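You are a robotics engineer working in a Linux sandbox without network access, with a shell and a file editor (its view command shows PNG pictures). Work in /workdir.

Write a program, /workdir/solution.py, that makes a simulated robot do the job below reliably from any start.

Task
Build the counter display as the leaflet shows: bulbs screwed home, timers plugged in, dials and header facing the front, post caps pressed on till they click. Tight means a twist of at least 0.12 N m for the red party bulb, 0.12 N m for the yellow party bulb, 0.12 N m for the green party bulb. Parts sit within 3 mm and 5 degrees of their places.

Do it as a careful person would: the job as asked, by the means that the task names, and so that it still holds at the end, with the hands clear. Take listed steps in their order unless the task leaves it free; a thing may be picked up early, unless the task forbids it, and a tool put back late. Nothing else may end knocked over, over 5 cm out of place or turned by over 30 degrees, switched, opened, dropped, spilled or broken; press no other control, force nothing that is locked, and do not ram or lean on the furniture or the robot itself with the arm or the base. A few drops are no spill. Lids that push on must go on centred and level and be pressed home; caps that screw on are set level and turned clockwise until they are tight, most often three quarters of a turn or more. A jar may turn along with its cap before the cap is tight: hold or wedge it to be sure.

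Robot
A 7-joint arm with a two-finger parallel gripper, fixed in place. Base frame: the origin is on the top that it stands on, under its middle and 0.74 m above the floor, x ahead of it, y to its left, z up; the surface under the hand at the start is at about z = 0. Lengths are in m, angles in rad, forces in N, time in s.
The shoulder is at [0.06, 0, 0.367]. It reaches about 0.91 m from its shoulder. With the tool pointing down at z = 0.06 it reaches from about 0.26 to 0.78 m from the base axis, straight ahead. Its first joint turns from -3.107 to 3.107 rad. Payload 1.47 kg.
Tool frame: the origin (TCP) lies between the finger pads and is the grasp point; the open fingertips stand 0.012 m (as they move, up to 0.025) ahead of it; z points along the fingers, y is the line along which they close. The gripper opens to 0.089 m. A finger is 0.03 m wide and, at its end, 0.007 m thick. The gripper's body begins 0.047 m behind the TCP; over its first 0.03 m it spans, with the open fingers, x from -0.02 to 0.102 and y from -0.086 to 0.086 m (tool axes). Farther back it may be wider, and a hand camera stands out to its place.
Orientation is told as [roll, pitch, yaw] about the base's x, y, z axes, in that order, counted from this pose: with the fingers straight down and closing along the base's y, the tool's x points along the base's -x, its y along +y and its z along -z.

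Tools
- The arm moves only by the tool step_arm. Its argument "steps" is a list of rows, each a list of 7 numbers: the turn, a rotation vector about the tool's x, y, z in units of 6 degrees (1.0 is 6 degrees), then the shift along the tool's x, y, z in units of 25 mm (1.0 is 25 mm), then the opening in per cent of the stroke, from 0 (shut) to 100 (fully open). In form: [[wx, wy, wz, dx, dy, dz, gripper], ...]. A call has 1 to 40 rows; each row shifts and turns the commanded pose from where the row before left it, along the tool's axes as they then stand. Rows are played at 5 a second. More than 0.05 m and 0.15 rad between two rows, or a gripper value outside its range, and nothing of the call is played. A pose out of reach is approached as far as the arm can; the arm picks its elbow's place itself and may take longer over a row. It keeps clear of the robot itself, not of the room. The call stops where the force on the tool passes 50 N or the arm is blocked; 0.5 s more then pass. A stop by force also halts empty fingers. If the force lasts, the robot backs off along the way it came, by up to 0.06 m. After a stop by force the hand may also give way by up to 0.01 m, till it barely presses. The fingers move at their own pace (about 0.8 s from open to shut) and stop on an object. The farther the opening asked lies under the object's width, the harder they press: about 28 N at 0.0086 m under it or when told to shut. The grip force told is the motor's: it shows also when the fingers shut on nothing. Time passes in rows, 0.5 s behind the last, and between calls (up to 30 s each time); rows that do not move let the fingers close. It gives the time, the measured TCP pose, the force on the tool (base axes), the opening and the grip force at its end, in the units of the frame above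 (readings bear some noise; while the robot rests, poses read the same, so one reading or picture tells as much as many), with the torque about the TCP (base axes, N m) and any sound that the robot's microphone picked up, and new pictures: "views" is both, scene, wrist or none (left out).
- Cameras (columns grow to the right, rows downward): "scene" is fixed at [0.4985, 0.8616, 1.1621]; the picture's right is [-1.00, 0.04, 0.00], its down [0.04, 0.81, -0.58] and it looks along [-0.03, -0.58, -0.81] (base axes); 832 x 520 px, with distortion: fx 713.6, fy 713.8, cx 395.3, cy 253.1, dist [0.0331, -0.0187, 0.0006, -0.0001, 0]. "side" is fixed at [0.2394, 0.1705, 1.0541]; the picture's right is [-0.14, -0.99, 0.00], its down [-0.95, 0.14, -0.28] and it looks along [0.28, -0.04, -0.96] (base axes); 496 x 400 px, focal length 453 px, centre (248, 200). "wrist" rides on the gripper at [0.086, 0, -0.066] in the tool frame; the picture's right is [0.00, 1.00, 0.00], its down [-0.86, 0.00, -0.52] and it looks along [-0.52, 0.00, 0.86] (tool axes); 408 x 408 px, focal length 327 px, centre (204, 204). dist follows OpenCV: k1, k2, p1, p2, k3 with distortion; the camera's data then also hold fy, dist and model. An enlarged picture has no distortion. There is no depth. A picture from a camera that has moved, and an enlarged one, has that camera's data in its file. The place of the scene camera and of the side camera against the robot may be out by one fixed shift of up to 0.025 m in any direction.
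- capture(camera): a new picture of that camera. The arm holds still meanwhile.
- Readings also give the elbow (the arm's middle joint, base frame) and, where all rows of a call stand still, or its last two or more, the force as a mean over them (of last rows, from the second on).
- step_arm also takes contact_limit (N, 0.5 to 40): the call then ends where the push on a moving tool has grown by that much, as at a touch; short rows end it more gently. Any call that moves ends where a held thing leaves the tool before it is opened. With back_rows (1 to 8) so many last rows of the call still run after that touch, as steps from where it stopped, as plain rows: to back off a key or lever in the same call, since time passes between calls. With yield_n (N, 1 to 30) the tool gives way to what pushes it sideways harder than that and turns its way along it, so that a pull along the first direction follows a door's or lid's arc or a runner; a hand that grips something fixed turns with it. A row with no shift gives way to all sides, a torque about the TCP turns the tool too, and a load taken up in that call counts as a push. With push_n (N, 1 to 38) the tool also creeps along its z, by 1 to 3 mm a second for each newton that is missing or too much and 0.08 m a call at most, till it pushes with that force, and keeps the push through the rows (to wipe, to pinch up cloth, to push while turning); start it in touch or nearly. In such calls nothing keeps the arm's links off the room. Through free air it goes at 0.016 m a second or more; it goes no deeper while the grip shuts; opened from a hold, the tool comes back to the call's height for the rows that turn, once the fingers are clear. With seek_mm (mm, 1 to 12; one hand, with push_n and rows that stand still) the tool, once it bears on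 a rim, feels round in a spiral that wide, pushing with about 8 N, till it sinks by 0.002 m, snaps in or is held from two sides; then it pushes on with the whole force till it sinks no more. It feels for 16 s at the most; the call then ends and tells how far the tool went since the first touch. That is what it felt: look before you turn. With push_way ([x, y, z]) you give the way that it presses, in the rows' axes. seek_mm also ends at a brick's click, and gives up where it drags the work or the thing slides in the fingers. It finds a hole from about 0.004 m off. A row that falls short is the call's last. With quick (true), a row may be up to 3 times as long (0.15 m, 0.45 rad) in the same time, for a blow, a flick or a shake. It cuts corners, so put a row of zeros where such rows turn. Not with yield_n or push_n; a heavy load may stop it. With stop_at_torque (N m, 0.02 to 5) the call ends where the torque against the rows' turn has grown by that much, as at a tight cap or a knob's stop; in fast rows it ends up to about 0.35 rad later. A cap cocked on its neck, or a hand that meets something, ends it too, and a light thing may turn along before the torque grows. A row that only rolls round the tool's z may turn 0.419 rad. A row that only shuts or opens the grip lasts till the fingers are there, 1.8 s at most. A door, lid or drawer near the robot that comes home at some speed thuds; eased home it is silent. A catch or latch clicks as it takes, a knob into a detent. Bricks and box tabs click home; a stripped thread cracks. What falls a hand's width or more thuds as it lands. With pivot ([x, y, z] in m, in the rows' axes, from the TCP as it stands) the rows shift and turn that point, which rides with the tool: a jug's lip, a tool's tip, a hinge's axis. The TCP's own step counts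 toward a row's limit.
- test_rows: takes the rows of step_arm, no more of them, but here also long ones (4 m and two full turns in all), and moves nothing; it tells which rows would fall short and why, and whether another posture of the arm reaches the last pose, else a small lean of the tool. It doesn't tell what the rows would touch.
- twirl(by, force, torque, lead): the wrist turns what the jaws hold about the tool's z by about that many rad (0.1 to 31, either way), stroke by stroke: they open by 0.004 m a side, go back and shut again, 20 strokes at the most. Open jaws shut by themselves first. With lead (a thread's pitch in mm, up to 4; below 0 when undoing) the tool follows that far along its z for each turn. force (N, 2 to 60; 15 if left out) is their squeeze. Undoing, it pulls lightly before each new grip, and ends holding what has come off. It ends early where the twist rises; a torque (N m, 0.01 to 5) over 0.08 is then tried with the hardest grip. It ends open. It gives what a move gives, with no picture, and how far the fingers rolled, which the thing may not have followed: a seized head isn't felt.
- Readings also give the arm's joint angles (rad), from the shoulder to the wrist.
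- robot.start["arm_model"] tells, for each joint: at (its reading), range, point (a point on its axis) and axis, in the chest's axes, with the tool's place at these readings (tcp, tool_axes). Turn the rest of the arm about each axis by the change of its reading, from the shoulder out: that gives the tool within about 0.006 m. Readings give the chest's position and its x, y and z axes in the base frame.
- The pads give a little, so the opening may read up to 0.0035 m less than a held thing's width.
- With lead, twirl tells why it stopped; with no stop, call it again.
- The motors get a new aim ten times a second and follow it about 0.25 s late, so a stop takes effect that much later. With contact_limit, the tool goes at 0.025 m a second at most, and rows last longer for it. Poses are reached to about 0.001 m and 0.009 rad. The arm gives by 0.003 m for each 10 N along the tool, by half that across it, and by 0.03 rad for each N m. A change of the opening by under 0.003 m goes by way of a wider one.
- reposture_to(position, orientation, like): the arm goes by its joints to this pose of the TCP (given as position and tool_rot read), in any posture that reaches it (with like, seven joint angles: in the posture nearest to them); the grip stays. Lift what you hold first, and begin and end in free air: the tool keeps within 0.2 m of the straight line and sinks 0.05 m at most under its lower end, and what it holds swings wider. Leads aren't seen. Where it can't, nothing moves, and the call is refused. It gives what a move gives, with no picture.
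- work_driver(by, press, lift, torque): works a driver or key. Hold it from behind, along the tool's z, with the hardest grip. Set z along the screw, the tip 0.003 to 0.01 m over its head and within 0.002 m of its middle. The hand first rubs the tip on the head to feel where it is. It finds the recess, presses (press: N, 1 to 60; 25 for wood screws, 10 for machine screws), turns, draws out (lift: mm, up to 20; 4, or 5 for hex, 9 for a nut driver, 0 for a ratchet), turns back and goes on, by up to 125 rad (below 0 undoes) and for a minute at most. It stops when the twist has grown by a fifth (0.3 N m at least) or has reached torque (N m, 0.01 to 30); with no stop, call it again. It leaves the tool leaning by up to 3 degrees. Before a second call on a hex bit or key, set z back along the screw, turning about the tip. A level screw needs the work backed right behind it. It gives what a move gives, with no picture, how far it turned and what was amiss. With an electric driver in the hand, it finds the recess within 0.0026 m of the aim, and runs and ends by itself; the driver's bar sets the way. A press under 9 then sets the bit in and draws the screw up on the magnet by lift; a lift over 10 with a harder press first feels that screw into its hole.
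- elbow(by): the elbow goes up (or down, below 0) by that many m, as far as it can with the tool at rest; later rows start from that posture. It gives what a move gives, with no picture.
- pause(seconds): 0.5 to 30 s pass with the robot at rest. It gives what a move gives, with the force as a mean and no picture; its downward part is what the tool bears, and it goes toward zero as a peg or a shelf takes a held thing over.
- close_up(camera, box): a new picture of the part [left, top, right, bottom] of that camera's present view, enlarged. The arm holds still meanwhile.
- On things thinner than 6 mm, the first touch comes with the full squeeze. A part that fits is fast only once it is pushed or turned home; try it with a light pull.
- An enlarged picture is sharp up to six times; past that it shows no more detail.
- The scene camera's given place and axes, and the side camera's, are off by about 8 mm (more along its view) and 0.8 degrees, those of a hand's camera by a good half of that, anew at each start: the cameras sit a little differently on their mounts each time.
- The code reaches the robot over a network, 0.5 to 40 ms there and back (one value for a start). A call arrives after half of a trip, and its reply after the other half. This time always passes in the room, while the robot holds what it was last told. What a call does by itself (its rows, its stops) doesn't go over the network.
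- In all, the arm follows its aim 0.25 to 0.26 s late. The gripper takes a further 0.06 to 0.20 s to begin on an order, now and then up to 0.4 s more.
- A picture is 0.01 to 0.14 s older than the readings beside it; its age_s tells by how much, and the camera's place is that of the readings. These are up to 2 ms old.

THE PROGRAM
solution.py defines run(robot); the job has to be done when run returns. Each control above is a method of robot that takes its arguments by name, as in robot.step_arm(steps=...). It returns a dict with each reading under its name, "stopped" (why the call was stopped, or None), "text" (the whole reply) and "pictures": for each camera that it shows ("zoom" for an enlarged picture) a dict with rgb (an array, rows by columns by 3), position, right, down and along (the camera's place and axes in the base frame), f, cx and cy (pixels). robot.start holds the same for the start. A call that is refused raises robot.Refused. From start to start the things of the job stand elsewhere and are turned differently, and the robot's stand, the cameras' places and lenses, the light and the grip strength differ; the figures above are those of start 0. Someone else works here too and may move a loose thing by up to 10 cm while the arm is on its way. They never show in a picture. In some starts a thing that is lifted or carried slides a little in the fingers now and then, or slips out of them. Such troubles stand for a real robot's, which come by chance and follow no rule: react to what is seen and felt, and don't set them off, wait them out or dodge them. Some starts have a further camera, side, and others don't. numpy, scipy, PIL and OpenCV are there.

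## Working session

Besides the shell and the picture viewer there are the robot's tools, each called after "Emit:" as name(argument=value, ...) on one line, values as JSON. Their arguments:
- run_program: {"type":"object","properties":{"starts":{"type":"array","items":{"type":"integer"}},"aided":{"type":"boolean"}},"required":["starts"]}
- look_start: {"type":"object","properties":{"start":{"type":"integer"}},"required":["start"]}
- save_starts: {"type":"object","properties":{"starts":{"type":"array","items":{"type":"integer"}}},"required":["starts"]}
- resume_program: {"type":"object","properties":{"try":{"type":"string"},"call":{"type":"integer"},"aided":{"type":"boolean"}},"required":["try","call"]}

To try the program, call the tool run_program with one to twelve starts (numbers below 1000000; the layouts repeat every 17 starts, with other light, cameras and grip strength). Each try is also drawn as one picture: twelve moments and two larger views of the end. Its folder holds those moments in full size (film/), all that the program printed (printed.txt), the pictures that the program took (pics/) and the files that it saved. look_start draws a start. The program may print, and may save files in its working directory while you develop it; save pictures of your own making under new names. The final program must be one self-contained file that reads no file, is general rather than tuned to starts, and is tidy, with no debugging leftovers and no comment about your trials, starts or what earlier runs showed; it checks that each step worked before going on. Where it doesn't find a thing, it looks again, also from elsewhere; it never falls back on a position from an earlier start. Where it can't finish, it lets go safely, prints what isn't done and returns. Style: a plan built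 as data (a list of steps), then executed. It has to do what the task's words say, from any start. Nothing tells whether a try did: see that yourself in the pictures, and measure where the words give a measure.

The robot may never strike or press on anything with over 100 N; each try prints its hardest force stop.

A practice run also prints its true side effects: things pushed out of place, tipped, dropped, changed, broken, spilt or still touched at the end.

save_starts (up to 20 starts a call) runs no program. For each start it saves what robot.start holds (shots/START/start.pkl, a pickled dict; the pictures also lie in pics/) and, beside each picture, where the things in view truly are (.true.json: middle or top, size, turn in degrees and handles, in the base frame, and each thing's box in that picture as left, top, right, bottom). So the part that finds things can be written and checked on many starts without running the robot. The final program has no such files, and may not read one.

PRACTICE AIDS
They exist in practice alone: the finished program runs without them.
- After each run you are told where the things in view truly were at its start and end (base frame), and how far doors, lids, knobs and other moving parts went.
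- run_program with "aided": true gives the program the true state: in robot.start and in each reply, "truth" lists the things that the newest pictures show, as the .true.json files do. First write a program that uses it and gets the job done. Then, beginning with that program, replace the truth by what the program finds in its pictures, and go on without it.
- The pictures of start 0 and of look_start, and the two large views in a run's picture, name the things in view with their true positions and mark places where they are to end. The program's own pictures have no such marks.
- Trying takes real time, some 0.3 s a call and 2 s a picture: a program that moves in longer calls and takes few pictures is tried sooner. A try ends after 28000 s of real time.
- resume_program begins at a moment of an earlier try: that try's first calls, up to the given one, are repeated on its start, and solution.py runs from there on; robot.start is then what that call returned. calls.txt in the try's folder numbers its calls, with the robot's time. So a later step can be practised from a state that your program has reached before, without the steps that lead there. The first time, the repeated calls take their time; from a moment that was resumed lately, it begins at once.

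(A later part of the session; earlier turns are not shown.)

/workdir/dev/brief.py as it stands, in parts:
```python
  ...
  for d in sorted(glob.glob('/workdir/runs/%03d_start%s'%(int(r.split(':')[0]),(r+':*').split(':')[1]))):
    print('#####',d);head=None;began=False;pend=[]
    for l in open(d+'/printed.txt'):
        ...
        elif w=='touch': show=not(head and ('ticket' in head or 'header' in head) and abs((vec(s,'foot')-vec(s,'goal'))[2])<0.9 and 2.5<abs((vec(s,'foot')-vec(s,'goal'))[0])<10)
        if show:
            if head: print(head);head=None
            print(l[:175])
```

```bash
cd /workdir && python3 dev/brief.py 22:7 22:3 | grep -v "torque grew" | cut -c1-150
```

```text
##### /workdir/runs/022_start7
('ticket',)
== slot in the red ticket call 13 t=42
slot in the red ticket: there is no way to take hold of it
 choose 37 lean 31 seat 150 roll 0 w 50 stopover [ 22. 160. 10.] tilt 89
 DROP 53 at [-110. 45. 145.]
 ~heard 54 step_arm thud
 ~moved 54 step_arm t=106 red price ticket [-107. 45. 163.] -> [-127. 45. 53.] yaw -88.0 -102.0 tilt 17 tcp [-95. 43. 187.]
slot in the red ticket: the part has left the fingers
 spot 58 red price ticket False err [ 19.8 -1.7 109.7] yaw 14 tilt 11.3/17 sup 0.19 n 17
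 hold 73 foot shift [-0. 0.1 0.9] turn [ 0.2 3.3 -0.2] err [ 0.4 -0.9 -0.6] yaw 0 tilt 14.6/14 sup 0.97 n 156
 touch 76 foot [-71.5 -67.4 39.1] goal [-72. -66. 37.2] F [-1.4 0.1 0.2]
== slot in the yellow ticket call 81 t=165
 choose 90 lean 32 seat 150 roll 0 w 50 stopover [-36. 169. 10.] tilt 89
 DROP 104 at [-105. 129. 84.]
 ~moved 105 step_arm t=216 yellow price ticket [-103. 130. 102.] -> [-105. 107. 11.] yaw -89.0 -90.0 tilt 90 tcp [-98. 130. 124.]
slot in the yellow ticket: the part has left the fingers
 spot 109 yellow price ticket False err [ 1.8 22.6 90.5] yaw 1 tilt 4.3/90 sup 0.18 n 16
 choose 115 lean 15 seat 75 roll 0 w 50 stopover [-38. 160. 10.] tilt 89
 touch 128 foot [-36.4 161.1 11.1] goal [-38. 160.3 0.5] F [ 0. -0.8 0.3]
 touch 146 foot [ -0.4 -66.4 41.8] goal [ -0. -66. 37.2] F [-0.2 0.1 0.1]
 ~stopped 147 step_arm stopped in row 2: the held thing left the tool; the commanded pose is now the measured one
 ~slide 147 step_arm yellow price ticket [-6.3 1.8 2.3] tilt 7
slot in the yellow ticket: the part has left the fingers
 spot 152 yellow price ticket True err [1. 1.6 2.1] yaw 1 tilt 5.2/7 sup 0.91 n 62
 touch 167 foot [ -1.7 -65.9 47.5] goal [ 7.7 -66. 46.2] F [-1.2 1.1 -0.9]
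 touch 168 foot [ -1.4 -65.8 47.1] goal [ 7.7 -66. 46.2] F [-2.9 0.1 -0.6]
 touch 169 foot [ -3.2 -65.9 43.2] goal [ -2.8 -66. 40.2] F [-0.9 -0.6 -0.5]
 touch 170 foot [ -1.8 -66. 40.3] goal [ -2.8 -66. 38. ] F [ 0. -0.8 1.5]
 sunk 173 6.8 of 9.2
== slot in the green ticket call 177 t=372
 DROP 190 at [-104. 102. 107.]
 ~moved 191 step_arm t=400 green price ticket [-100. 102. 125.] -> [-107. 127. 11.] yaw -87.0 -78.0 tilt 90 tcp [-94. 101. 146.]
slot in the green ticket: the part has left the fingers
 spot 195 green price ticket False err [ 6.6 -25.2 113.5] yaw -9 tilt 9.8/90 sup 0.02 n 2
 study 199 green price ticket False err [-0.2 -0.3 -0.6] yaw 180 tilt 90.0/90 sup 0.64 n 116
 find 195 green price ticket False err [-0.2 -0.3 -0.6] yaw 180 tilt 90.0/90 cpu 11.7
 spot 201 green price ticket False err [ 6.6 -25.2 113.5] yaw -9 tilt 9.8/90 sup 0.00 n 0
 choose 207 lean 0 seat 90 roll 0 w 50 stopover [156. 151. 10.] tilt 89
 touch 221 foot [154.6 151.3 10.7] goal [155.1 151.2 0.5] F [0. 0.3 0.7]
 touch 240 foot [ 71.9 -66.1 42.7] goal [ 72. -66. 37.2] F [-0.6 0.2 0.3]
 ~stopped 241 step_arm stopped in row 2: the held thing left the tool; the commanded pose is now the measured one
 ~slide 241 step_arm green price ticket [-3.5 -9.3 -0. ] tilt 1
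slot in the green ticket: the part has left the fingers
 ~stopped 242 step_arm stopped in row 1: the held thing left the tool; the commanded pose is now the measured one
slot in the green ticket: the arm was stopped on its way: stopped in row 1: the held thing left the tool; the commanded pose is now the measured one
 spot 247 green price ticket True err [0.8 1.3 2.1] yaw -179 tilt 3.0/0 sup 0.85 n 58
 spot 254 green price ticket True err [-0.1 -0.2 2.1] yaw -179 tilt 2.9/0 sup 0.86 n 31
 touch 262 foot [ 71. -66.1 46. ] goal [ 79.7 -66. 46.2] F [0.2 1. 1.2]
 touch 263 foot [ 71.3 -66. 46.7] goal [ 79.7 -66. 46.2] F [0.9 1.4 0.7]
 NOT DONE [] [] calls 274 real 842 cpu 228 pics 52
##### /workdir/runs/022_start3
('ticket',)
== slot in the red ticket call 17 t=76
 DROP 30 at [-135. -34. 154.]
 ~heard 31 step_arm thud
 ~moved 31 step_arm t=123 red price ticket [-131. -33. 172.] -> [-152. -31. 75.] yaw -89.0 -86.0 tilt 0 tcp [-127. -32. 194.]
slot in the red ticket: the part has left the fingers
 spot 35 red price ticket False err [20.8 -1.4 96.4] yaw -3 tilt 11.1/0 sup 0.19 n 17
 study 39 red price ticket False err [ -4.5 -18.2 -22. ] yaw 180 tilt 1.4/0 sup 0.12 n 14
 find 35 red price ticket False err [ -4.5 -18.2 -22. ] yaw 180 tilt 1.4/0 cpu 13.0
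 spot 41 red price ticket False err [20.8 -1.4 96.4] yaw -3 tilt 11.1/0 sup 0.04 n 4
 find 41 red price ticket False err [20.8 -1.4 96.4] yaw -3 tilt 11.1/0 cpu 0.1
 spot 43 red price ticket False err [20.8 -1.4 96.4] yaw -3 tilt 11.1/0 sup 0.08 n 7
 study 49 red price ticket False err [-66.1 42.2 -48. ] yaw 4 tilt 3.9/0 sup 0.02 n 3
 find 43 red price ticket False err [-66.1 42.2 -48. ] yaw 4 tilt 3.9/0 cpu 13.4
 spot 51 red price ticket False err [20.8 -1.4 96.4] yaw -3 tilt 11.1/0 sup 0.00 n 0
 study 55 red price ticket False err [-10.5 -83.7 -64.5] yaw 180 tilt 90.0/0 sup 0.09 n 17
 study 59 red price ticket False err [ 2.8 -44. -38.5] yaw -91 tilt 90.0/0 sup 0.03 n 5
 find 51 red price ticket False err [ 2.8 -44. -38.5] yaw -91 tilt 90.0/0 cpu 25.1
 spot 61 red price ticket False err [20.8 -1.4 96.4] yaw -3 tilt 11.1/0 sup 0.00 n 0
 find 61 red price ticket False err [20.8 -1.4 96.4] yaw -3 tilt 11.1/0 cpu 0.0
 spot 63 red price ticket False err [20.8 -1.4 96.4] yaw -3 tilt 11.1/0 sup 0.00 n 0
 find 63 red price ticket False err [20.8 -1.4 96.4] yaw -3 tilt 11.1/0 cpu 0.0
 spot 65 red price ticket False err [20.8 -1.4 96.4] yaw -3 tilt 11.1/0 sup 0.00 n 0
 find 65 red price ticket False err [20.8 -1.4 96.4] yaw -3 tilt 11.1/0 cpu 0.0
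 spot 67 red price ticket False err [20.8 -1.4 96.4] yaw -3 tilt 11.1/0 sup 0.00 n 0
 find 67 red price ticket False err [20.8 -1.4 96.4] yaw -3 tilt 11.1/0 cpu 0.0
slot in the red ticket: it is nowhere to be seen
 spot 69 red price ticket False err [20.8 -1.4 96.4] yaw -3 tilt 11.1/0 sup 0.02 n 2
 study 73 red price ticket False err [ -4.5 -17.6 -22. ] yaw -180 tilt 3.9/0 sup 0.12 n 13
 find 69 red price ticket False err [ -4.5 -17.6 -22. ] yaw -180 tilt 3.9/0 cpu 11.2
 spot 75 red price ticket False err [20.8 -1.4 96.4] yaw -3 tilt 11.1/0 sup 0.10 n 9
 find 75 red price ticket False err [20.8 -1.4 96.4] yaw -3 tilt 11.1/0 cpu 0.1
 spot 77 red price ticket False err [20.8 -1.4 96.4] yaw -3 tilt 11.1/0 sup 0.05 n 4
 study 83 red price ticket False err [-67.2 42.4 -48. ] yaw 3 tilt 3.3/0 sup 0.01 n 1
 find 77 red price ticket False err [-67.2 42.4 -48. ] yaw 3 tilt 3.3/0 cpu 11.4
 spot 85 red price ticket False err [20.8 -1.4 96.4] yaw -3 tilt 11.1/0 sup 0.06 n 1
 study 89 red price ticket False err [-12.3 -85.3 -64.5] yaw -175 tilt 90.0/0 sup 0.04 n 8
 study 93 red price ticket False err [ 2. -44.4 -38.5] yaw -90 tilt 90.0/0 sup 0.04 n 6
 find 85 red price ticket False err [ 2. -44.4 -38.5] yaw -90 tilt 90.0/0 cpu 25.2
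 spot 95 red price ticket False err [20.8 -1.4 96.4] yaw -3 tilt 11.1/0 sup 0.00 n 0
 find 95 red price ticket False err [20.8 -1.4 96.4] yaw -3 tilt 11.1/0 cpu 0.0
 spot 97 red price ticket False err [20.8 -1.4 96.4] yaw -3 tilt 11.1/0 sup 0.00 n 0
 find 97 red price ticket False err [20.8 -1.4 96.4] yaw -3 tilt 11.1/0 cpu 0.0
 spot 99 red price ticket False err [20.8 -1.4 96.4] yaw -3 tilt 11.1/0 sup 0.00 n 0
 find 99 red price ticket False err [20.8 -1.4 96.4] yaw -3 tilt 11.1/0 cpu 0.0
 spot 101 red price ticket False err [20.8 -1.4 96.4] yaw -3 tilt 11.1/0 sup 0.00 n 0
 find 101 red price ticket False err [20.8 -1.4 96.4] yaw -3 tilt 11.1/0 cpu 0.0
slot in the red ticket: it is nowhere to be seen
 spot 103 red price ticket False err [20.8 -1.4 96.4] yaw -3 tilt 11.1/0 sup 0.04 n 4
 study 107 red price ticket False err [ -3.9 -17.4 -22. ] yaw 180 tilt 4.8/0 sup 0.12 n 14
 find 103 red price ticket False err [ -3.9 -17.4 -22. ] yaw 180 tilt 4.8/0 cpu 9.6
 spot 109 red price ticket False err [20.8 -1.4 96.4] yaw -3 tilt 11.1/0 sup 0.08 n 7
 find 109 red price ticket False err [20.8 -1.4 96.4] yaw -3 tilt 11.1/0 cpu 0.0
 spot 111 red price ticket False err [20.8 -1.4 96.4] yaw -3 tilt 11.1/0 sup 0.07 n 5
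 study 117 red price ticket False err [-66. 42. -48.] yaw 3 tilt 4.0/0 sup 0.01 n 1
 find 111 red price ticket False err [-66. 42. -48.] yaw 3 tilt 4.0/0 cpu 10.4
 spot 119 red price ticket False err [20.8 -1.4 96.4] yaw -3 tilt 11.1/0 sup 0.00 n 0
 study 123 red price ticket False err [ 2.1 -43.3 -38.5] yaw 85 tilt 90.0/0 sup 0.01 n 1
 study 127 red price ticket False err [-10.8 -83.8 -64.5] yaw 0 tilt 90.0/0 sup 0.05 n 8
 find 119 red price ticket False err [-10.8 -83.8 -64.5] yaw 0 tilt 90.0/0 cpu 21.1
 spot 129 red price ticket False err [20.8 -1.4 96.4] yaw -3 tilt 11.1/0 sup 0.00 n 0
 find 129 red price ticket False err [20.8 -1.4 96.4] yaw -3 tilt 11.1/0 cpu 0.0
 spot 131 red price ticket False err [20.8 -1.4 96.4] yaw -3 tilt 11.1/0 sup 0.00 n 0
 find 131 red price ticket False err [20.8 -1.4 96.4] yaw -3 tilt 11.1/0 cpu 0.0
 spot 133 red price ticket False err [20.8 -1.4 96.4] yaw -3 tilt 11.1/0 sup 0.00 n 0
 find 133 red price ticket False err [20.8 -1.4 96.4] yaw -3 tilt 11.1/0 cpu 0.0
 spot 135 red price ticket False err [20.8 -1.4 96.4] yaw -3 tilt 11.1/0 sup 0.00 n 0
 find 135 red price ticket False err [20.8 -1.4 96.4] yaw -3 tilt 11.1/0 cpu 0.0
slot in the red ticket: it is nowhere to be seen
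 spot 137 red price ticket False err [20.8 -1.4 96.4] yaw -3 tilt 11.1/0 sup 0.10 n 9
 study 141 red price ticket False err [-18.4 -23.6 -38.5] yaw -90 tilt 90.0/0 sup 0.13 n 16
 find 137 red price ticket False err [-18.4 -23.6 -38.5] yaw -90 tilt 90.0/0 cpu 12.3
 spot 143 red price ticket False err [20.8 -1.4 96.4] yaw -3 tilt 11.1/0 sup 0.08 n 7
 find 143 red price ticket False err [20.8 -1.4 96.4] yaw -3 tilt 11.1/0 cpu 0.1
 spot 145 red price ticket False err [20.8 -1.4 96.4] yaw -3 tilt 11.1/0 sup 0.07 n 5
 study 151 red price ticket False err [-65.7 42.4 -48. ] yaw 4 tilt 3.6/0 sup 0.01 n 1
 find 145 red price ticket False err [-65.7 42.4 -48. ] yaw 4 tilt 3.6/0 cpu 13.0
 spot 153 red price ticket False err [20.8 -1.4 96.4] yaw -3 tilt 11.1/0 sup 0.07 n 2
 study 157 red price ticket False err [-12.2 -84.7 -64.5] yaw -176 tilt 90.0/0 sup 0.05 n 9
 find 153 red price ticket False err [-12.2 -84.7 -64.5] yaw -176 tilt 90.0/0 cpu 12.0
 spot 159 red price ticket False err [20.8 -1.4 96.4] yaw -3 tilt 11.1/0 sup 0.00 n 0
 find 159 red price ticket False err [20.8 -1.4 96.4] yaw -3 tilt 11.1/0 cpu 0.0
 spot 161 red price ticket False err [20.8 -1.4 96.4] yaw -3 tilt 11.1/0 sup 0.00 n 0
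 find 161 red price ticket False err [20.8 -1.4 96.4] yaw -3 tilt 11.1/0 cpu 0.0
 spot 163 red price ticket False err [20.8 -1.4 96.4] yaw -3 tilt 11.1/0 sup 0.00 n 0
 find 163 red price ticket False err [20.8 -1.4 96.4] yaw -3 tilt 11.1/0 cpu 0.0
 spot 165 red price ticket False err [20.8 -1.4 96.4] yaw -3 tilt 11.1/0 sup 0.00 n 0
 find 165 red price ticket False err [20.8 -1.4 96.4] yaw -3 tilt 11.1/0 cpu 0.0
slot in the red ticket: it is nowhere to be seen
 spot 167 red price ticket False err [20.8 -1.4 96.4] yaw -3 tilt 11.1/0 sup 0.04 n 4
 study 171 red price ticket False err [ -4.1 -17.1 -22. ] yaw -180 tilt 4.6/0 sup 0.16 n 13
 find 167 red price ticket False err [ -4.1 -17.1 -22. ] yaw -180 tilt 4.6/0 cpu 10.9
 spot 173 red price ticket False err [20.8 -1.4 96.4] yaw -3 tilt 11.1/0 sup 0.10 n 9
 find 173 red price ticket False err [20.8 -1.4 96.4] yaw -3 tilt 11.1/0 cpu 0.1
 spot 175 red price ticket False err [20.8 -1.4 96.4] yaw -3 tilt 11.1/0 sup 0.07 n 6
 study 181 red price ticket False err [-65.8 42.2 -48. ] yaw 4 tilt 3.9/0 sup 0.00 n 0
 find 175 red price ticket False err [-65.8 42.2 -48. ] yaw 4 tilt 3.9/0 cpu 12.9
 spot 183 red price ticket False err [20.8 -1.4 96.4] yaw -3 tilt 11.1/0 sup 0.00 n 0
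 study 187 red price ticket False err [-11.1 -83. -64.5] yaw -180 tilt 90.0/0 sup 0.03 n 5
 find 183 red price ticket False err [-11.1 -83. -64.5] yaw -180 tilt 90.0/0 cpu 10.3
 spot 189 red price ticket False err [20.8 -1.4 96.4] yaw -3 tilt 11.1/0 sup 0.00 n 0
 find 189 red price ticket False err [20.8 -1.4 96.4] yaw -3 tilt 11.1/0 cpu 0.0
 spot 191 red price ticket False err [20.8 -1.4 96.4] yaw -3 tilt 11.1/0 sup 0.00 n 0
 find 191 red price ticket False err [20.8 -1.4 96.4] yaw -3 tilt 11.1/0 cpu 0.0
 spot 193 red price ticket False err [20.8 -1.4 96.4] yaw -3 tilt 11.1/0 sup 0.00 n 0
 find 193 red price ticket False err [20.8 -1.4 96.4] yaw -3 tilt 11.1/0 cpu 0.0
 spot 195 red price ticket False err [20.8 -1.4 96.4] yaw -3 tilt 11.1/0 sup 0.00 n 0
 find 195 red price ticket False err [20.8 -1.4 96.4] yaw -3 tilt 11.1/0 cpu 0.0
slot in the red ticket: it is nowhere to be seen
 spot 197 red price ticket False err [20.8 -1.4 96.4] yaw -3 tilt 11.1/0 sup 0.06 n 5
 study 201 red price ticket False err [ -4.4 -17.8 -22. ] yaw -180 tilt 3.4/0 sup 0.19 n 16
 find 197 red price ticket False err [ -4.4 -17.8 -22. ] yaw -180 tilt 3.4/0 cpu 10.3
 spot 203 red price ticket False err [20.8 -1.4 96.4] yaw -3 tilt 11.1/0 sup 0.04 n 4
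 find 203 red price ticket False err [20.8 -1.4 96.4] yaw -3 tilt 11.1/0 cpu 0.1
 spot 205 red price ticket False err [20.8 -1.4 96.4] yaw -3 tilt 11.1/0 sup 0.08 n 6
 study 211 red price ticket False err [-66.3 42.2 -48. ] yaw 3 tilt 3.9/0 sup 0.00 n 0
 find 205 red price ticket False err [-66.3 42.2 -48. ] yaw 3 tilt 3.9/0 cpu 12.5
 spot 213 red price ticket False err [20.8 -1.4 96.4] yaw -3 tilt 11.1/0 sup 0.00 n 0
 study 217 red price ticket False err [ 2.2 -43.3 -38.5] yaw -99 tilt 90.0/0 sup 0.01 n 2
 find 213 red price ticket False err [ 2.2 -43.3 -38.5] yaw -99 tilt 90.0/0 cpu 12.1
 spot 219 red price ticket False err [20.8 -1.4 96.4] yaw -3 tilt 11.1/0 sup 0.00 n 0
 find 219 red price ticket False err [20.8 -1.4 96.4] yaw -3 tilt 11.1/0 cpu 0.0
 spot 221 red price ticket False err [20.8 -1.4 96.4] yaw -3 tilt 11.1/0 sup 0.00 n 0
 find 221 red price ticket False err [20.8 -1.4 96.4] yaw -3 tilt 11.1/0 cpu 0.0
 spot 223 red price ticket False err [20.8 -1.4 96.4] yaw -3 tilt 11.1/0 sup 0.00 n 0
 find 223 red price ticket False err [20.8 -1.4 96.4] yaw -3 tilt 11.1/0 cpu 0.0
 spot 225 red price ticket False err [20.8 -1.4 96.4] yaw -3 tilt 11.1/0 sup 0.00 n 0
 find 225 red price ticket False err [20.8 -1.4 96.4] yaw -3 tilt 11.1/0 cpu 0.0
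slot in the red ticket: it is nowhere to be seen
== slot in the yellow ticket call 225 t=849
 DROP 238 at [-211. 123. 156.]
 ~heard 239 step_arm thud
 ~moved 239 step_arm t=882 yellow price ticket [-213. 123. 175.] -> [-221. 145. 11.] yaw -89.0 -99.0 tilt 90 tcp [-216. 123. 198.]
slot in the yellow ticket: the part has left the fingers
 spot 243 yellow price ticket False err [ 8. -22.6 163.3] yaw 10 tilt 3.5/90 sup 0.14 n 13
 choose 250 lean 0 seat 90 roll 0 w 50 stopover [-96. 151. 10.] tilt 89
 touch 263 foot [-95. 150. 11.5] goal [-95.6 151. 0.5] F [ 0.7 -0.5 0.2]
 ~stopped 276 step_arm stopped in row 9: the held thing left the tool; the commanded pose is now the measured one
slot in the yellow ticket: the part has left the fingers
slot in the yellow ticket: the hand met something on its way to the part
 touch 308 foot [ -1. -66.3 41.3] goal [ -0. -66. 37.2] F [-0.6 0.1 0.8]
 ~stopped 309 step_arm stopped in row 2: the held thing left the tool; the commanded pose is now the measured one
 ~slide 309 step_arm yellow price ticket [-3.4 0.9 -0.5] tilt 8
slot in the yellow ticket: the part has left the fingers
 ~stopped 310 step_arm stopped in row 1: the held thing left the tool; the commanded pose is now the measured one
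slot in the yellow ticket: the arm was stopped on its way: stopped in row 1: the held thing left the tool; the commanded pose is now the measured one
 spot 314 yellow price ticket True err [-0. 1.5 2.2] yaw 180 tilt 5.7/7 sup 0.90 n 61
 touch 329 foot [ -0.9 -66.1 46.7] goal [ -7.7 -66. 46.2] F [-0.3 -1.1 0.5]
== slot in the green ticket call 336 t=1079
 DROP 351 at [ 4. -44. 149.]
 ~moved 352 step_arm t=1110 green price ticket [ 2. -44. 162.] -> [ 26. -36. 37.] yaw -90.0 -80.0 tilt 90 tcp [ -2. -44. 189.]
slot in the green ticket: the part has left the fingers
 spot 356 green price ticket False err [-24.5 -8. 129. ] yaw -10 tilt 11.5/90 sup 0.02 n 2
 choose 362 lean 0 seat 90 roll 0 w 50 stopover [-220. 178. 10.] tilt 89
 touch 376 foot [-220. 176.8 11.5] goal [-219.8 177.8 0.5] F [0.3 0.2 0.5]
 ~slide 394 step_arm green price ticket [1.8 0.5 1.9] tilt 1
 touch 395 foot [ 73.2 -66.3 45.6] goal [ 72. -66. 37.2] F [-0.6 -0.1 0.8]
 ~stopped 396 step_arm stopped in row 2: it sank and bears again, or is held from two sides; the commanded pose is now the measured one
 sunk 399 6.0 of 9.2
 NOT DONE ['slot in the red ticket'] [] calls 406 real 1655 cpu 576 pics 130
```

```bash
cd /workdir && python3 - <<'EOF'
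s=open('dev/brief.py').read()
s=s.replace("head=None;began=False;pend=[]","head=None;began=False;pend=[];streak=0")
s=s.replace("""        if show:
""","""        if 'torque grew' in s: show=False
        if w in('spot','find','study') and ' False ' in s:
            streak+=1;show=show and streak<6 and w!='find' and not(w=='spot' and streak>1)
        elif 'nowhere' not in s:
            if streak>5: print('   (%d failed looks)'%streak)
            streak=0
        if w=='~heard' and 'thud' in s: show=False
        l=l.replace('; the commanded pose is now the measured one','').replace(' step_arm','').replace(' price','').replace(' party','')
        if show:
""")
open('dev/brief.py','w').write(s)
EOF
grep -h "confirm" runs/022_start{7,3}/printed.txt | sed 's/  */ /g'; python3 dev/brief.py 22:14 22:6 | cut -c1-150
```

```text
 confirm 81 True views 1 0.29 err [ 0.6 -0.1 -0.6] yaw 0 tilt 0.8/0 true off [-0.1 -0.1 -0. ] sup 0.90 n 61
 confirm 177 True views 1 0.13 err [0.2 0.3 0.1] yaw -1 tilt 0.4/0 true off [-0.1 -0.6 -0. ] sup 0.87 n 61
 confirm 272 True views 1 0.32 err [ 0.3 -0.6 -0. ] yaw -179 tilt 1.1/0 true off [-0.9 0.3 -0. ] sup 0.84 n 58
 confirm 336 True views 1 0.36 err [ 0.9 -0.1 0.5] yaw 179 tilt 1.2/0 true off [-0.2 -0.1 -0. ] sup 0.76 n 53
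 confirm 404 True views 1 0.15 err [-0. -0.2 -0. ] yaw 180 tilt 0.3/0 true off [-0.2 -0.1 -0. ] sup 0.86 n 59
##### /workdir/runs/022_start14
('post', 'cap')
== stand up the left post call 23 t=89
 DROP 34 at [-287. 47. 111.]
 ~moved 35 t=122 grooved post [-324. 129. 98.] -> [-287. 46. 98.] yaw -90.0 -93.0 tilt 0 tcp [-287. 46. 276.]
 ~moved 35 t=122 grooved post [-287. 46. 200.] -> [-324. 129. 98.] yaw -90.0 -90.0 tilt 0 tcp [-287. 46. 276.]
stand up the left post: the part has left the fingers
 spot 39 grooved post False err [ -0.4 -0.1 101.4] yaw 3 tilt 0.2/0 sup 0.64 n 23
 hold 56 foot shift [-2.8 -0.1 -3. ] turn [ 0.1 -3.8 0. ] err [-1.4 0.2 18.9] yaw 0 tilt 3.9/0 sup 0.59 n 62
 hold 59 foot shift [ 4.9 -0. 0.6] turn [0. 3.6 0. ] err [ 0.4 0.6 19.2] yaw 0 tilt 3.9/4 sup 0.76 n 67
 hold 62 foot shift [ 6.2 -0. 0.8] turn [ 0.1 4.5 -0. ] err [-0. 0.6 18.2] yaw 0 tilt 4.9/0 sup 0.63 n 61
 hold 65 foot shift [-4.8 -0.1 -1.3] turn [ 0.1 -3.1 -0.1] err [-1.2 0.2 19.2] yaw 0 tilt 3.4/5 sup 0.79 n 85
 ~slide 67 grooved post [-4.4 -1.7 -0.8] tilt 5
 ~slide 68 grooved post [ 0.3 1.5 -2. ] tilt 5
 touch 68 foot [-122.6 68.1 85.8] goal [-120. 66. 52.] F [ 0.3 0.2 -0.7]
 hold 72 foot shift [-7.4 -0.1 2.4] turn [-0. -2.8 -0. ] err [-1. 0.5 13.4] yaw 0 tilt 2.8/5 sup 0.80 n 80
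 ~slide 75 grooved post [-2.7 -0. -1.3] tilt 4
 touch 75 foot [-121.1 66.8 82.2] goal [-120. 66. 52.] F [0.2 0.4 1.3]
 hold 79 foot shift [-9.2 0.2 5.6] turn [ 0.2 -2.8 -0.1] err [-0.2 0.7 6.1] yaw 0 tilt 3.0/6 sup 0.69 n 74
 hold 82 foot shift [ 0.5 0.2 -6.4] turn [-0.3 -0.9 -0. ] err [-0.3 0. 11.9] yaw 0 tilt 0.8/2 sup 0.82 n 84
 sunk 89 22.7 of 35.0
 confirm 96 True views 2 0.56 err [-0.6 0.1 -0.6] yaw -3 tilt 0.1/0 true off [ 0.8 -0.5 0.5] sup 0.62 n 109
== stand up the right post call 96 t=268
 DROP 107 at [-100. 179. 136.]
 ~moved 108 t=293 grooved post [-101. 178. 207.] -> [-101. 180. 98.] yaw -165.0 -165.0 tilt 1 tcp [-102. 177. 301.]
stand up the right post: the part has left the fingers
 spot 112 grooved post False err [ -1.3 1.1 127. ] yaw 0 tilt 0.6/0 sup 0.65 n 15
 hold 128 foot shift [ 0.9 -0.3 1.9] turn [ 0.3 1.3 -0. ] err [-1.6 0.4 -1.9] yaw 0 tilt 1.4/0 sup 0.86 n 84
== press on the left cap call 138 t=372
 DROP 149 at [-195. 34. 205.]
 ~moved 150 t=399 post cap [-195. 33. 214.] -> [-201. -5. 18.] yaw -90.0 -112.0 tilt 180 tcp [-194. 44. 245.]
press on the left cap: the part has left the fingers
 spot 154 post cap False err [ 6.3 38.6 196.1] yaw 23 tilt 2.1/180 sup 0.00 n 0
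== press on the right cap call 181 t=455
 spot 187 post cap False err [-39.4 -40.1 -0. ] yaw 21 tilt 0.0/180 sup 0.00 n 0
 DROP 208 at [-234. 77. 212.]
 ~moved 209 t=512 post cap [-232. 75. 220.] -> [-303. 112. 20.] yaw -123.0 -116.0 tilt 90 tcp [-246. 84. 249.]
press on the right cap: the part has left the fingers
 spot 213 post cap False err [-115. 11.7 9.3] yaw -32 tilt 0.7/0 sup 0.00 n 0
 choose 221 lean 1 seat 90 roll 0 w 23 stopover [148. 156. 20.] tilt 89
 spot 224 post cap True err [ 0.1 -0.6 2.7] yaw -2 tilt 93.5/90 sup 1.00 n 50
 touch 232 foot [148.2 154.4 22.9] goal [148.1 155.3 10.5] F [ 0.1 -0.2 -0.4]
 hold 248 foot shift [0.1 0.3 1.4] turn [-0.1 -1.5 -0. ] err [-0.4 -1.7 1.1] yaw -1 tilt 1.7/178 sup 0.92 n 72
 touch 251 foot [120.8 66.6 212.7] goal [120. 66. 205.] F [ 0.4 -0.1 1.3]
 hold 255 foot shift [-0.5 0. 0.5] turn [-0.1 0.4 0. ] err [-0.9 -2.2 0.5] yaw 0 tilt 0.1/179 sup 0.96 n 75
 touch 258 foot [120.4 66.8 212.8] goal [120. 66. 205.] F [-0.6 0.3 1.8]
 hold 262 foot shift [ 0. -0. -0.1] turn [-0.1 -0.1 -0. ] err [-0.6 -2.6 1.1] yaw 0 tilt 0.0/179 sup 0.92 n 72
 touch 265 foot [120.3 66.3 212.7] goal [120. 66. 205.] F [-0.5 0.5 1.5]
 touch 271 foot [147.5 155. 19.7] goal [148. 155.1 8.9] F [0.8 0.6 1. ]
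press on the right cap: it does not find its seat
 hold 290 foot shift [ 3.9 0.1 -1.5] turn [ 0.2 5.2 -0.1] err [-0.8 -1.3 0.4] yaw 1 tilt 5.6/174 sup 0.65 n 84
 touch 295 foot [146.6 156.5 20.8] goal [147.2 156.2 7.6] F [-0.1 -0.3 0.4]
 ~moved 296 t=734 post cap [140. 161. 22.] -> [140. 162. 20.] yaw 18.0 56.0 tilt 90 tcp [128. 165. 42.]
press on the right cap: it lies badly in the hand
 spot 302 post cap True err [-2.4 1.6 0.8] yaw -7 tilt 79.6/90 sup 0.66 n 33
 hold 308 foot shift [ 1.9 0.5 -0.5] turn [-0.1 11.3 0. ] err [-0.1 -0.8 1.2] yaw -2 tilt 11.6/170 sup 0.57 n 60
 touch 313 foot [145.7 159. 20.3] goal [145.2 158.5 9.2] F [ 0.8 -0.3 0.5]
 ~moved 314 t=768 post cap [139. 164. 22.] -> [137. 165. 20.] yaw 58.0 56.0 tilt 90 tcp [133. 165. 45.]
press on the right cap: it lies badly in the hand
 spot 320 post cap True err [-2.4 1.3 0.7] yaw -11 tilt 83.0/90 sup 0.74 n 52
 hold 326 foot shift [1.4 0.3 2. ] turn [-0. 5.3 -0. ] err [-0.5 -1.6 0.3] yaw 0 tilt 5.5/174 sup 0.58 n 56
 touch 331 foot [141.9 161.3 19.6] goal [142.4 161.1 9.6] F [-0.1 0.5 1.6]
 ~moved 332 t=803 post cap [135. 166. 22.] -> [134. 167. 20.] yaw 46.0 56.0 tilt 90 tcp [126. 170. 47.]
press on the right cap: it lies badly in the hand
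 spot 338 post cap True err [-2.3 1.9 1.2] yaw -9 tilt 75.8/90 sup 0.72 n 36
 spot 342 post cap True err [-2.6 2.7 -0.6] yaw -24 tilt 74.5/90 sup 1.00 n 50
 hold 348 foot shift [ 5.4 0.2 -0.9] turn [-0.1 16.2 -0. ] err [-0.8 -1. 0.9] yaw 0 tilt 16.2/165 sup 0.59 n 63
 touch 354 foot [139.1 165.9 21.4] goal [138.9 164.8 6.9] F [0.5 0.6 0.3]
 ~moved 355 t=842 post cap [133. 170. 24.] -> [129. 173. 20.] yaw 34.0 56.0 tilt 90 tcp [125. 170. 49.]
press on the right cap: it lies badly in the hand
 spot 361 post cap True err [-4.7 4.2 -2.7] yaw 4 tilt 70.0/90 sup 1.00 n 50
 spot 365 post cap True err [-4.9 2.3 -2.6] yaw 26 tilt 69.8/90 sup 0.98 n 49
 spot 369 post cap True err [-5.7 0.2 -3.6] yaw -42 tilt 74.2/90 sup 0.96 n 48
 spot 373 post cap True err [-5.5 0.1 -3.2] yaw 36 tilt 74.0/90 sup 1.00 n 50
 hold 379 foot shift [0. 0. 0.] turn [-0. -0. 0.] err [ 0.4 -5.4 4.6] yaw 7 tilt 0.3/163 sup 0.47 n 21
 touch 381 foot [121.4 66.8 216.9] goal [120. 66. 205.] F [-0.2 -0.5 1.3]
 hold 385 foot shift [ 5.3 -0.1 -3.6] turn [ 0.2 6.8 -0. ] err [-0.7 -0.2 0.9] yaw 2 tilt 6.8/173 sup 0.58 n 74
 touch 390 foot [130.6 168.3 21.8] goal [130.9 168. 4.3] F [ 0.2 -0.7 -0.2]
 ~moved 391 t=903 post cap [124. 173. 24.] -> [120. 173. 20.] yaw 88.0 56.0 tilt 90 tcp [118. 181. 51.]
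press on the right cap: it lies badly in the hand
 NOT DONE ['press on the right cap'] [] calls 394 real 1280 cpu 305 pics 86
##### /workdir/runs/022_start6
('post', 'cap')
== stand up the left post call 19 t=75
 DROP 30 at [-271. 53. 122.]
 ~moved 31 t=105 grooved post [-325. 130. 98.] -> [-283. 66. 98.] yaw -135.0 91.0 tilt 2 tcp [-271. 54. 286.]
 ~moved 31 t=105 grooved post [-271. 53. 211.] -> [-325. 130. 98.] yaw -134.0 -135.0 tilt 0 tcp [-271. 54. 286.]
 ~moved 31 t=105 green ticket [-245. 44. 27.] -> [-248. 48. 27.] yaw -135.0 -135.0 tilt 11 tcp [-271. 54. 286.]
stand up the left post: the part has left the fingers
 spot 35 grooved post False err [ 15.2 -14.3 112.4] yaw 135 tilt 0.1/0 sup 0.42 n 11
 confirm 62 True views 1 0.99 err [ 1.9 0.2 -2.9] yaw -1 tilt 1.2/0 true off [-0.6 1. 0.5] sup 0.64 n 64
== stand up the right post call 62 t=196
 DROP 73 at [-245. 163. 149.]
 ~moved 74 t=220 grooved post [-245. 163. 238.] -> [-244. 163. 98.] yaw -172.0 -169.0 tilt 0 tcp [-245. 163. 314.]
stand up the right post: the part has left the fingers
 spot 78 grooved post False err [ -0.8 -0.4 139.4] yaw -3 tilt 0.2/0 sup 0.48 n 12
== press on the left cap call 105 t=306
 DROP 115 at [-189. 32. 181.]
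 ~moved 116 t=334 post cap [-189. 32. 191.] -> [-214. 41. 20.] yaw -42.0 -81.0 tilt 90 tcp [-189. 30. 214.]
press on the left cap: the part has left the fingers
 spot 121 post cap False err [ 24.4 -9.3 170. ] yaw 38 tilt 0.7/90 sup 0.13 n 5
 choose 129 lean 1 seat 90 roll 0 w 23 stopover [ 34. 154. 20.] tilt 89
 spot 132 post cap True err [-0.6 -0.3 2.1] yaw 7 tilt 86.5/90 sup 0.76 n 39
 touch 139 foot [ 32.7 153.7 21.6] goal [ 33.4 153.4 10.5] F [-0.5 1. 0.5]
 spot 146 post cap True err [ 0.2 -1.9 -2.3] yaw -28 tilt 94.4/90 sup 0.94 n 47
 spot 150 post cap True err [-0.8 -3.1 -2.3] yaw 26 tilt 101.8/90 sup 0.94 n 47
 spot 154 post cap True err [ 0.8 -3.4 -4. ] yaw 7 tilt 89.3/90 sup 0.70 n 35
 spot 158 post cap True err [ 2.6 -3.1 -5.9] yaw 14 tilt 87.2/90 sup 0.94 n 47
 hold 164 foot shift [-3.1 1. -2.5] turn [-0.1 -7.5 0.1] err [-0.7 6.8 4. ] yaw 0 tilt 7.6/3 sup 0.88 n 60
 hold 167 foot shift [-1.3 0.4 1.3] turn [-0. 1.1 0. ] err [-1.3 9.2 3.5] yaw 0 tilt 1.0/11 sup 0.79 n 54
 touch 170 foot [-120.1 65. 216.5] goal [-120. 66. 205.] F [ 0. -0.3 2.2]
 hold 174 foot shift [ 1.4 0.4 -1.5] turn [-0. -1. 0.] err [-1.5 7.8 3.8] yaw 0 tilt 1.3/9 sup 0.88 n 58
 touch 177 foot [-120.9 65. 216.4] goal [-120. 66. 205.] F [-0.2 -0.1 0.6]
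 hold 181 foot shift [-2.4 -0.4 -0.8] turn [ -0. -14.1 0. ] err [-1.3 6.4 4.5] yaw 0 tilt 14.1/10 sup 0.38 n 25
 hold 184 foot shift [0.2 0.4 0.9] turn [-0. 3.9 0. ] err [-1.2 8.1 2.2] yaw 0 tilt 3.8/24 sup 0.89 n 57
 hold 187 foot shift [ 0.1 -0.1 -0.1] turn [ 0. -0. -0.] err [-0.8 7.6 3.1] yaw 0 tilt 0.2/21 sup 0.88 n 56
 touch 190 foot [-121.9 66.7 218.2] goal [-120. 66. 205.] F [ 0.9 -0.7 1.7]
 touch 197 foot [ 35.5 149.4 18.3] goal [ 35.5 150.3 3.6] F [0.7 0.1 0.6]
 ~moved 198 t=509 post cap [ 40. 154. 27.] -> [ 39. 148. 20.] yaw 1.0 -3.0 tilt 90 tcp [ 51. 170. 41.]
 ~moved 199 t=510 display leaflet [ -0. 344. 133.] -> [ -0. 352. 137.] yaw -134.0 -134.0 tilt 3 tcp [ 73. 206. 79.]
press on the left cap: it does not find its seat
 ~moved 203 t=516 display leaflet [ -0. 352. 137.] -> [ -0. 347. 133.] yaw -134.0 -135.0 tilt 0 tcp [ 73. 205. 179.]
 spot 205 post cap True err [ 2.1 -4.7 -6.5] yaw -25 tilt 95.9/90 sup 0.98 n 49
 choose 207 lean 14 seat 90 roll 0 w 23 stopover [ 34. 154. 20.] tilt 89
 spot 209 post cap False err [ 2.1 -4.7 -6.5] yaw -25 tilt 95.9/90 sup 0.40 n 28
 spot 240 post cap True err [-2.3 -0.6 -1.1] yaw -42 tilt 80.5/90 sup 0.92 n 46
 spot 244 post cap True err [-2.8 -1.3 -0.1] yaw -22 tilt 73.9/90 sup 0.96 n 48
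press on the left cap: it does not keep still
 spot 254 post cap False err [-1. -1.6 1.8] yaw 2 tilt 83.3/90 sup 0.98 n 49
 spot 269 post cap False err [-0.8 -0.8 1.3] yaw -25 tilt 85.0/90 sup 0.62 n 31
 spot 291 post cap False err [-1. -1.2 1.5] yaw 0 tilt 83.8/90 sup 0.78 n 39
 spot 301 post cap True err [-0.4 0.9 -2.3] yaw -6 tilt 91.1/90 sup 0.98 n 49
press on the left cap: it does not keep still
 spot 322 post cap True err [-2.4 -0.7 -1.1] yaw -34 tilt 77.8/90 sup 0.94 n 47
 spot 326 post cap True err [-4.1 0.4 -2. ] yaw 38 tilt 77.8/90 sup 0.94 n 47
 spot 336 post cap False err [ 0.9 0.5 -0.7] yaw 9 tilt 84.9/90 sup 0.66 n 33
press on the left cap: it does not keep still
 spot 358 post cap True err [-2.4 -0.5 -1.2] yaw -43 tilt 80.9/90 sup 0.98 n 49
 spot 368 post cap True err [-3.2 -1.4 -1.7] yaw -30 tilt 75.3/90 sup 0.96 n 48
 spot 378 post cap False err [-0.8 -1.3 1.9] yaw 0 tilt 83.8/90 sup 0.70 n 35
 spot 388 post cap True err [-0.3 1.1 -3.3] yaw -5 tilt 90.9/90 sup 0.96 n 48
press on the left cap: it does not keep still
 spot 400 post cap True err [-1.4 0.1 -2.5] yaw 30 tilt 85.3/90 sup 0.94 n 47
 spot 411 post cap True err [-2.3 -0.6 -0.6] yaw -38 tilt 79.7/90 sup 0.90 n 45
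 spot 415 post cap True err [-3.8 0.6 -2.9] yaw 37 tilt 78.5/90 sup 0.92 n 46
 spot 425 post cap False err [ 0.9 1. -0.5] yaw 10 tilt 84.5/90 sup 0.64 n 32
 spot 440 post cap True err [-2.2 0.6 -5.1] yaw -29 tilt 81.4/90 sup 0.98 n 49
 hold 449 foot shift [-4.6 0.1 -2.4] turn [ -0. -11.1 0. ] err [-0.1 5.8 5.4] yaw 0 tilt 11.0/172 sup 0.80 n 40
 hold 452 foot shift [ 2.9 0.8 -1.5] turn [-0. 7.2 0. ] err [-0.6 3.9 2.2] yaw 0 tilt 7.2/161 sup 0.40 n 27
 hold 455 foot shift [-1.8 -0.7 1.4] turn [ 0. -1.9 -0. ] err [-0.4 6.4 4.4] yaw 0 tilt 2.2/168 sup 0.44 n 30
 touch 458 foot [-119.7 67.1 217.9] goal [-120. 66. 205.] F [-0.1 0.3 2.4]
 hold 462 foot shift [ 5.6 -0.3 -3.9] turn [-0. 16.6 0. ] err [0.7 2.4 1.6] yaw 0 tilt 16.5/166 sup 0.58 n 59
 touch 469 foot [ 43.4 154.9 19.9] goal [ 42.8 154.5 3.6] F [ 1.5 0.2 -0.1]
 ~moved 470 t=1112 post cap [ 39. 150. 23.] -> [ 36. 150. 20.] yaw -3.0 -3.0 tilt 90 tcp [ 34. 143. 44.]
press on the left cap: it lies badly in the hand
== press on the right cap call 471 t=1113
 DROP 483 at [-240. 28. 179.]
 ~moved 484 t=1138 post cap [ 36. 150. 20.] -> [-269. -4. 18.] yaw -3.0 93.0 tilt 180 tcp [-240. 28. 212.]
 ~moved 484 t=1138 post cap [-240. 28. 189.] -> [ 36. 150. 20.] yaw -117.0 -3.0 tilt 90 tcp [-240. 28. 212.]
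press on the right cap: the part has left the fingers
 spot 488 post cap False err [ 28.3 32.2 169.9] yaw -29 tilt 0.2/180 sup 0.14 n 6
 hold 504 foot shift [-1. 0.2 0.7] turn [ 0. -10.7 -0. ] err [ 0.5 -0.4 -0. ] yaw 0 tilt 10.8/178 sup 0.68 n 39
 touch 509 foot [119.5 67. 213.6] goal [120. 66. 205.] F [-0.4 0.3 0.7]
 touch 515 foot [120.3 66.9 213.4] goal [120. 66. 205.] F [-0.1 -0.7 1.4]
 touch 521 foot [119.7 67.2 213.2] goal [120. 66. 205.] F [-0.6 -0.2 1.5]
 touch 527 foot [-267.7 -4.4 10.9] goal [-268.3 -5.5 0.3] F [ 0.4 -0.1 0. ]
 ~moved 528 t=1274 post cap [-269. -4. 20.] -> [-270. -3. 18.] yaw 93.0 93.0 tilt 180 tcp [-265. -7. 41.]
press on the right cap: it does not find its seat
 touch 543 foot [119.8 67.4 213.6] goal [120. 66. 205.] F [0.4 0.3 1.2]
 hold 547 foot shift [0. 0. 0.] turn [0. 0. 0.] err [ 0. -0.6 1.8] yaw 0 tilt 0.2/179 sup 0.78 n 14
 touch 549 foot [119.9 66.9 213.5] goal [120. 66. 205.] F [-0.1 0. 0.5]
 hold 553 foot shift [0. 0. 0.] turn [0. 0. 0.] err [ 0.1 -0.5 2. ] yaw 0 tilt 0.1/179 sup 0.78 n 14
 touch 555 foot [119.1 66. 213.8] goal [120. 66. 205.] F [0.2 0. 0.6]
 touch 562 foot [-269.9 -4. 10.5] goal [-270. -3.4 1. ] F [-0.2 0. 0.6]
press on the right cap: it does not find its seat
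 hold 576 foot shift [-1.8 0.4 1. ] turn [ 0. -9.9 -0.1] err [ 1.5 -0.4 -0.4] yaw 0 tilt 10.0/179 sup 0.67 n 38
 touch 582 foot [118.6 67.4 213.6] goal [120. 66. 205.] F [-1. -0.4 1.9]
 touch 589 foot [119.5 66.9 213.7] goal [120. 66. 205.] F [ 0.1 -0.1 0.8]
 touch 596 foot [119.4 66. 214. ] goal [120. 66. 205.] F [-0.5 0.8 2. ]
 touch 603 foot [-268.9 -4.7 11.5] goal [-269.2 -4.2 0.5] F [-0.8 -0.4 0.8]
 ~moved 604 t=1492 post cap [-269. -5. 20.] -> [-271. -4. 18.] yaw 92.0 92.0 tilt 180 tcp [-265. -8. 41.]
press on the right cap: it does not find its seat
 spot 610 post cap True err [0.7 0.6 2.5] yaw -1 tilt 1.6/180 sup 0.96 n 48
 hold 617 foot shift [-2.5 0. 1.7] turn [-0. -9.3 0. ] err [ 1.5 -0.6 -0.5] yaw 0 tilt 9.3/178 sup 0.75 n 43
 touch 623 foot [120.2 66.8 213.4] goal [120. 66. 205.] F [0.5 0. 1.4]
Traceback (most recent call last):
 File "solution.py", line 2147, in play
 r=_play(self,rows,**k)
 File "solution.py", line 300, in play
 self.note(self.robot.step_arm(steps=rows[first:first + 40], **options))
 ~~~~~~~~~~~~~~~~~~~^^^^^^^^^^^^^^^^^^^^^^^^^^^^^^^^^^^^^^^^^
 File "solution.py", line 2057, in call
 if self.n>MAXCALLS or time.time()-self.t0>MAXREAL: raise Runaway()
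 ^^^^^^^^^^^^^^^
<run_path>.Runaway
 NOT DONE ['press on the left cap', 'press on the right cap'] ['Runaway()'] calls 623 real 2001 cpu 536 pics 136
```

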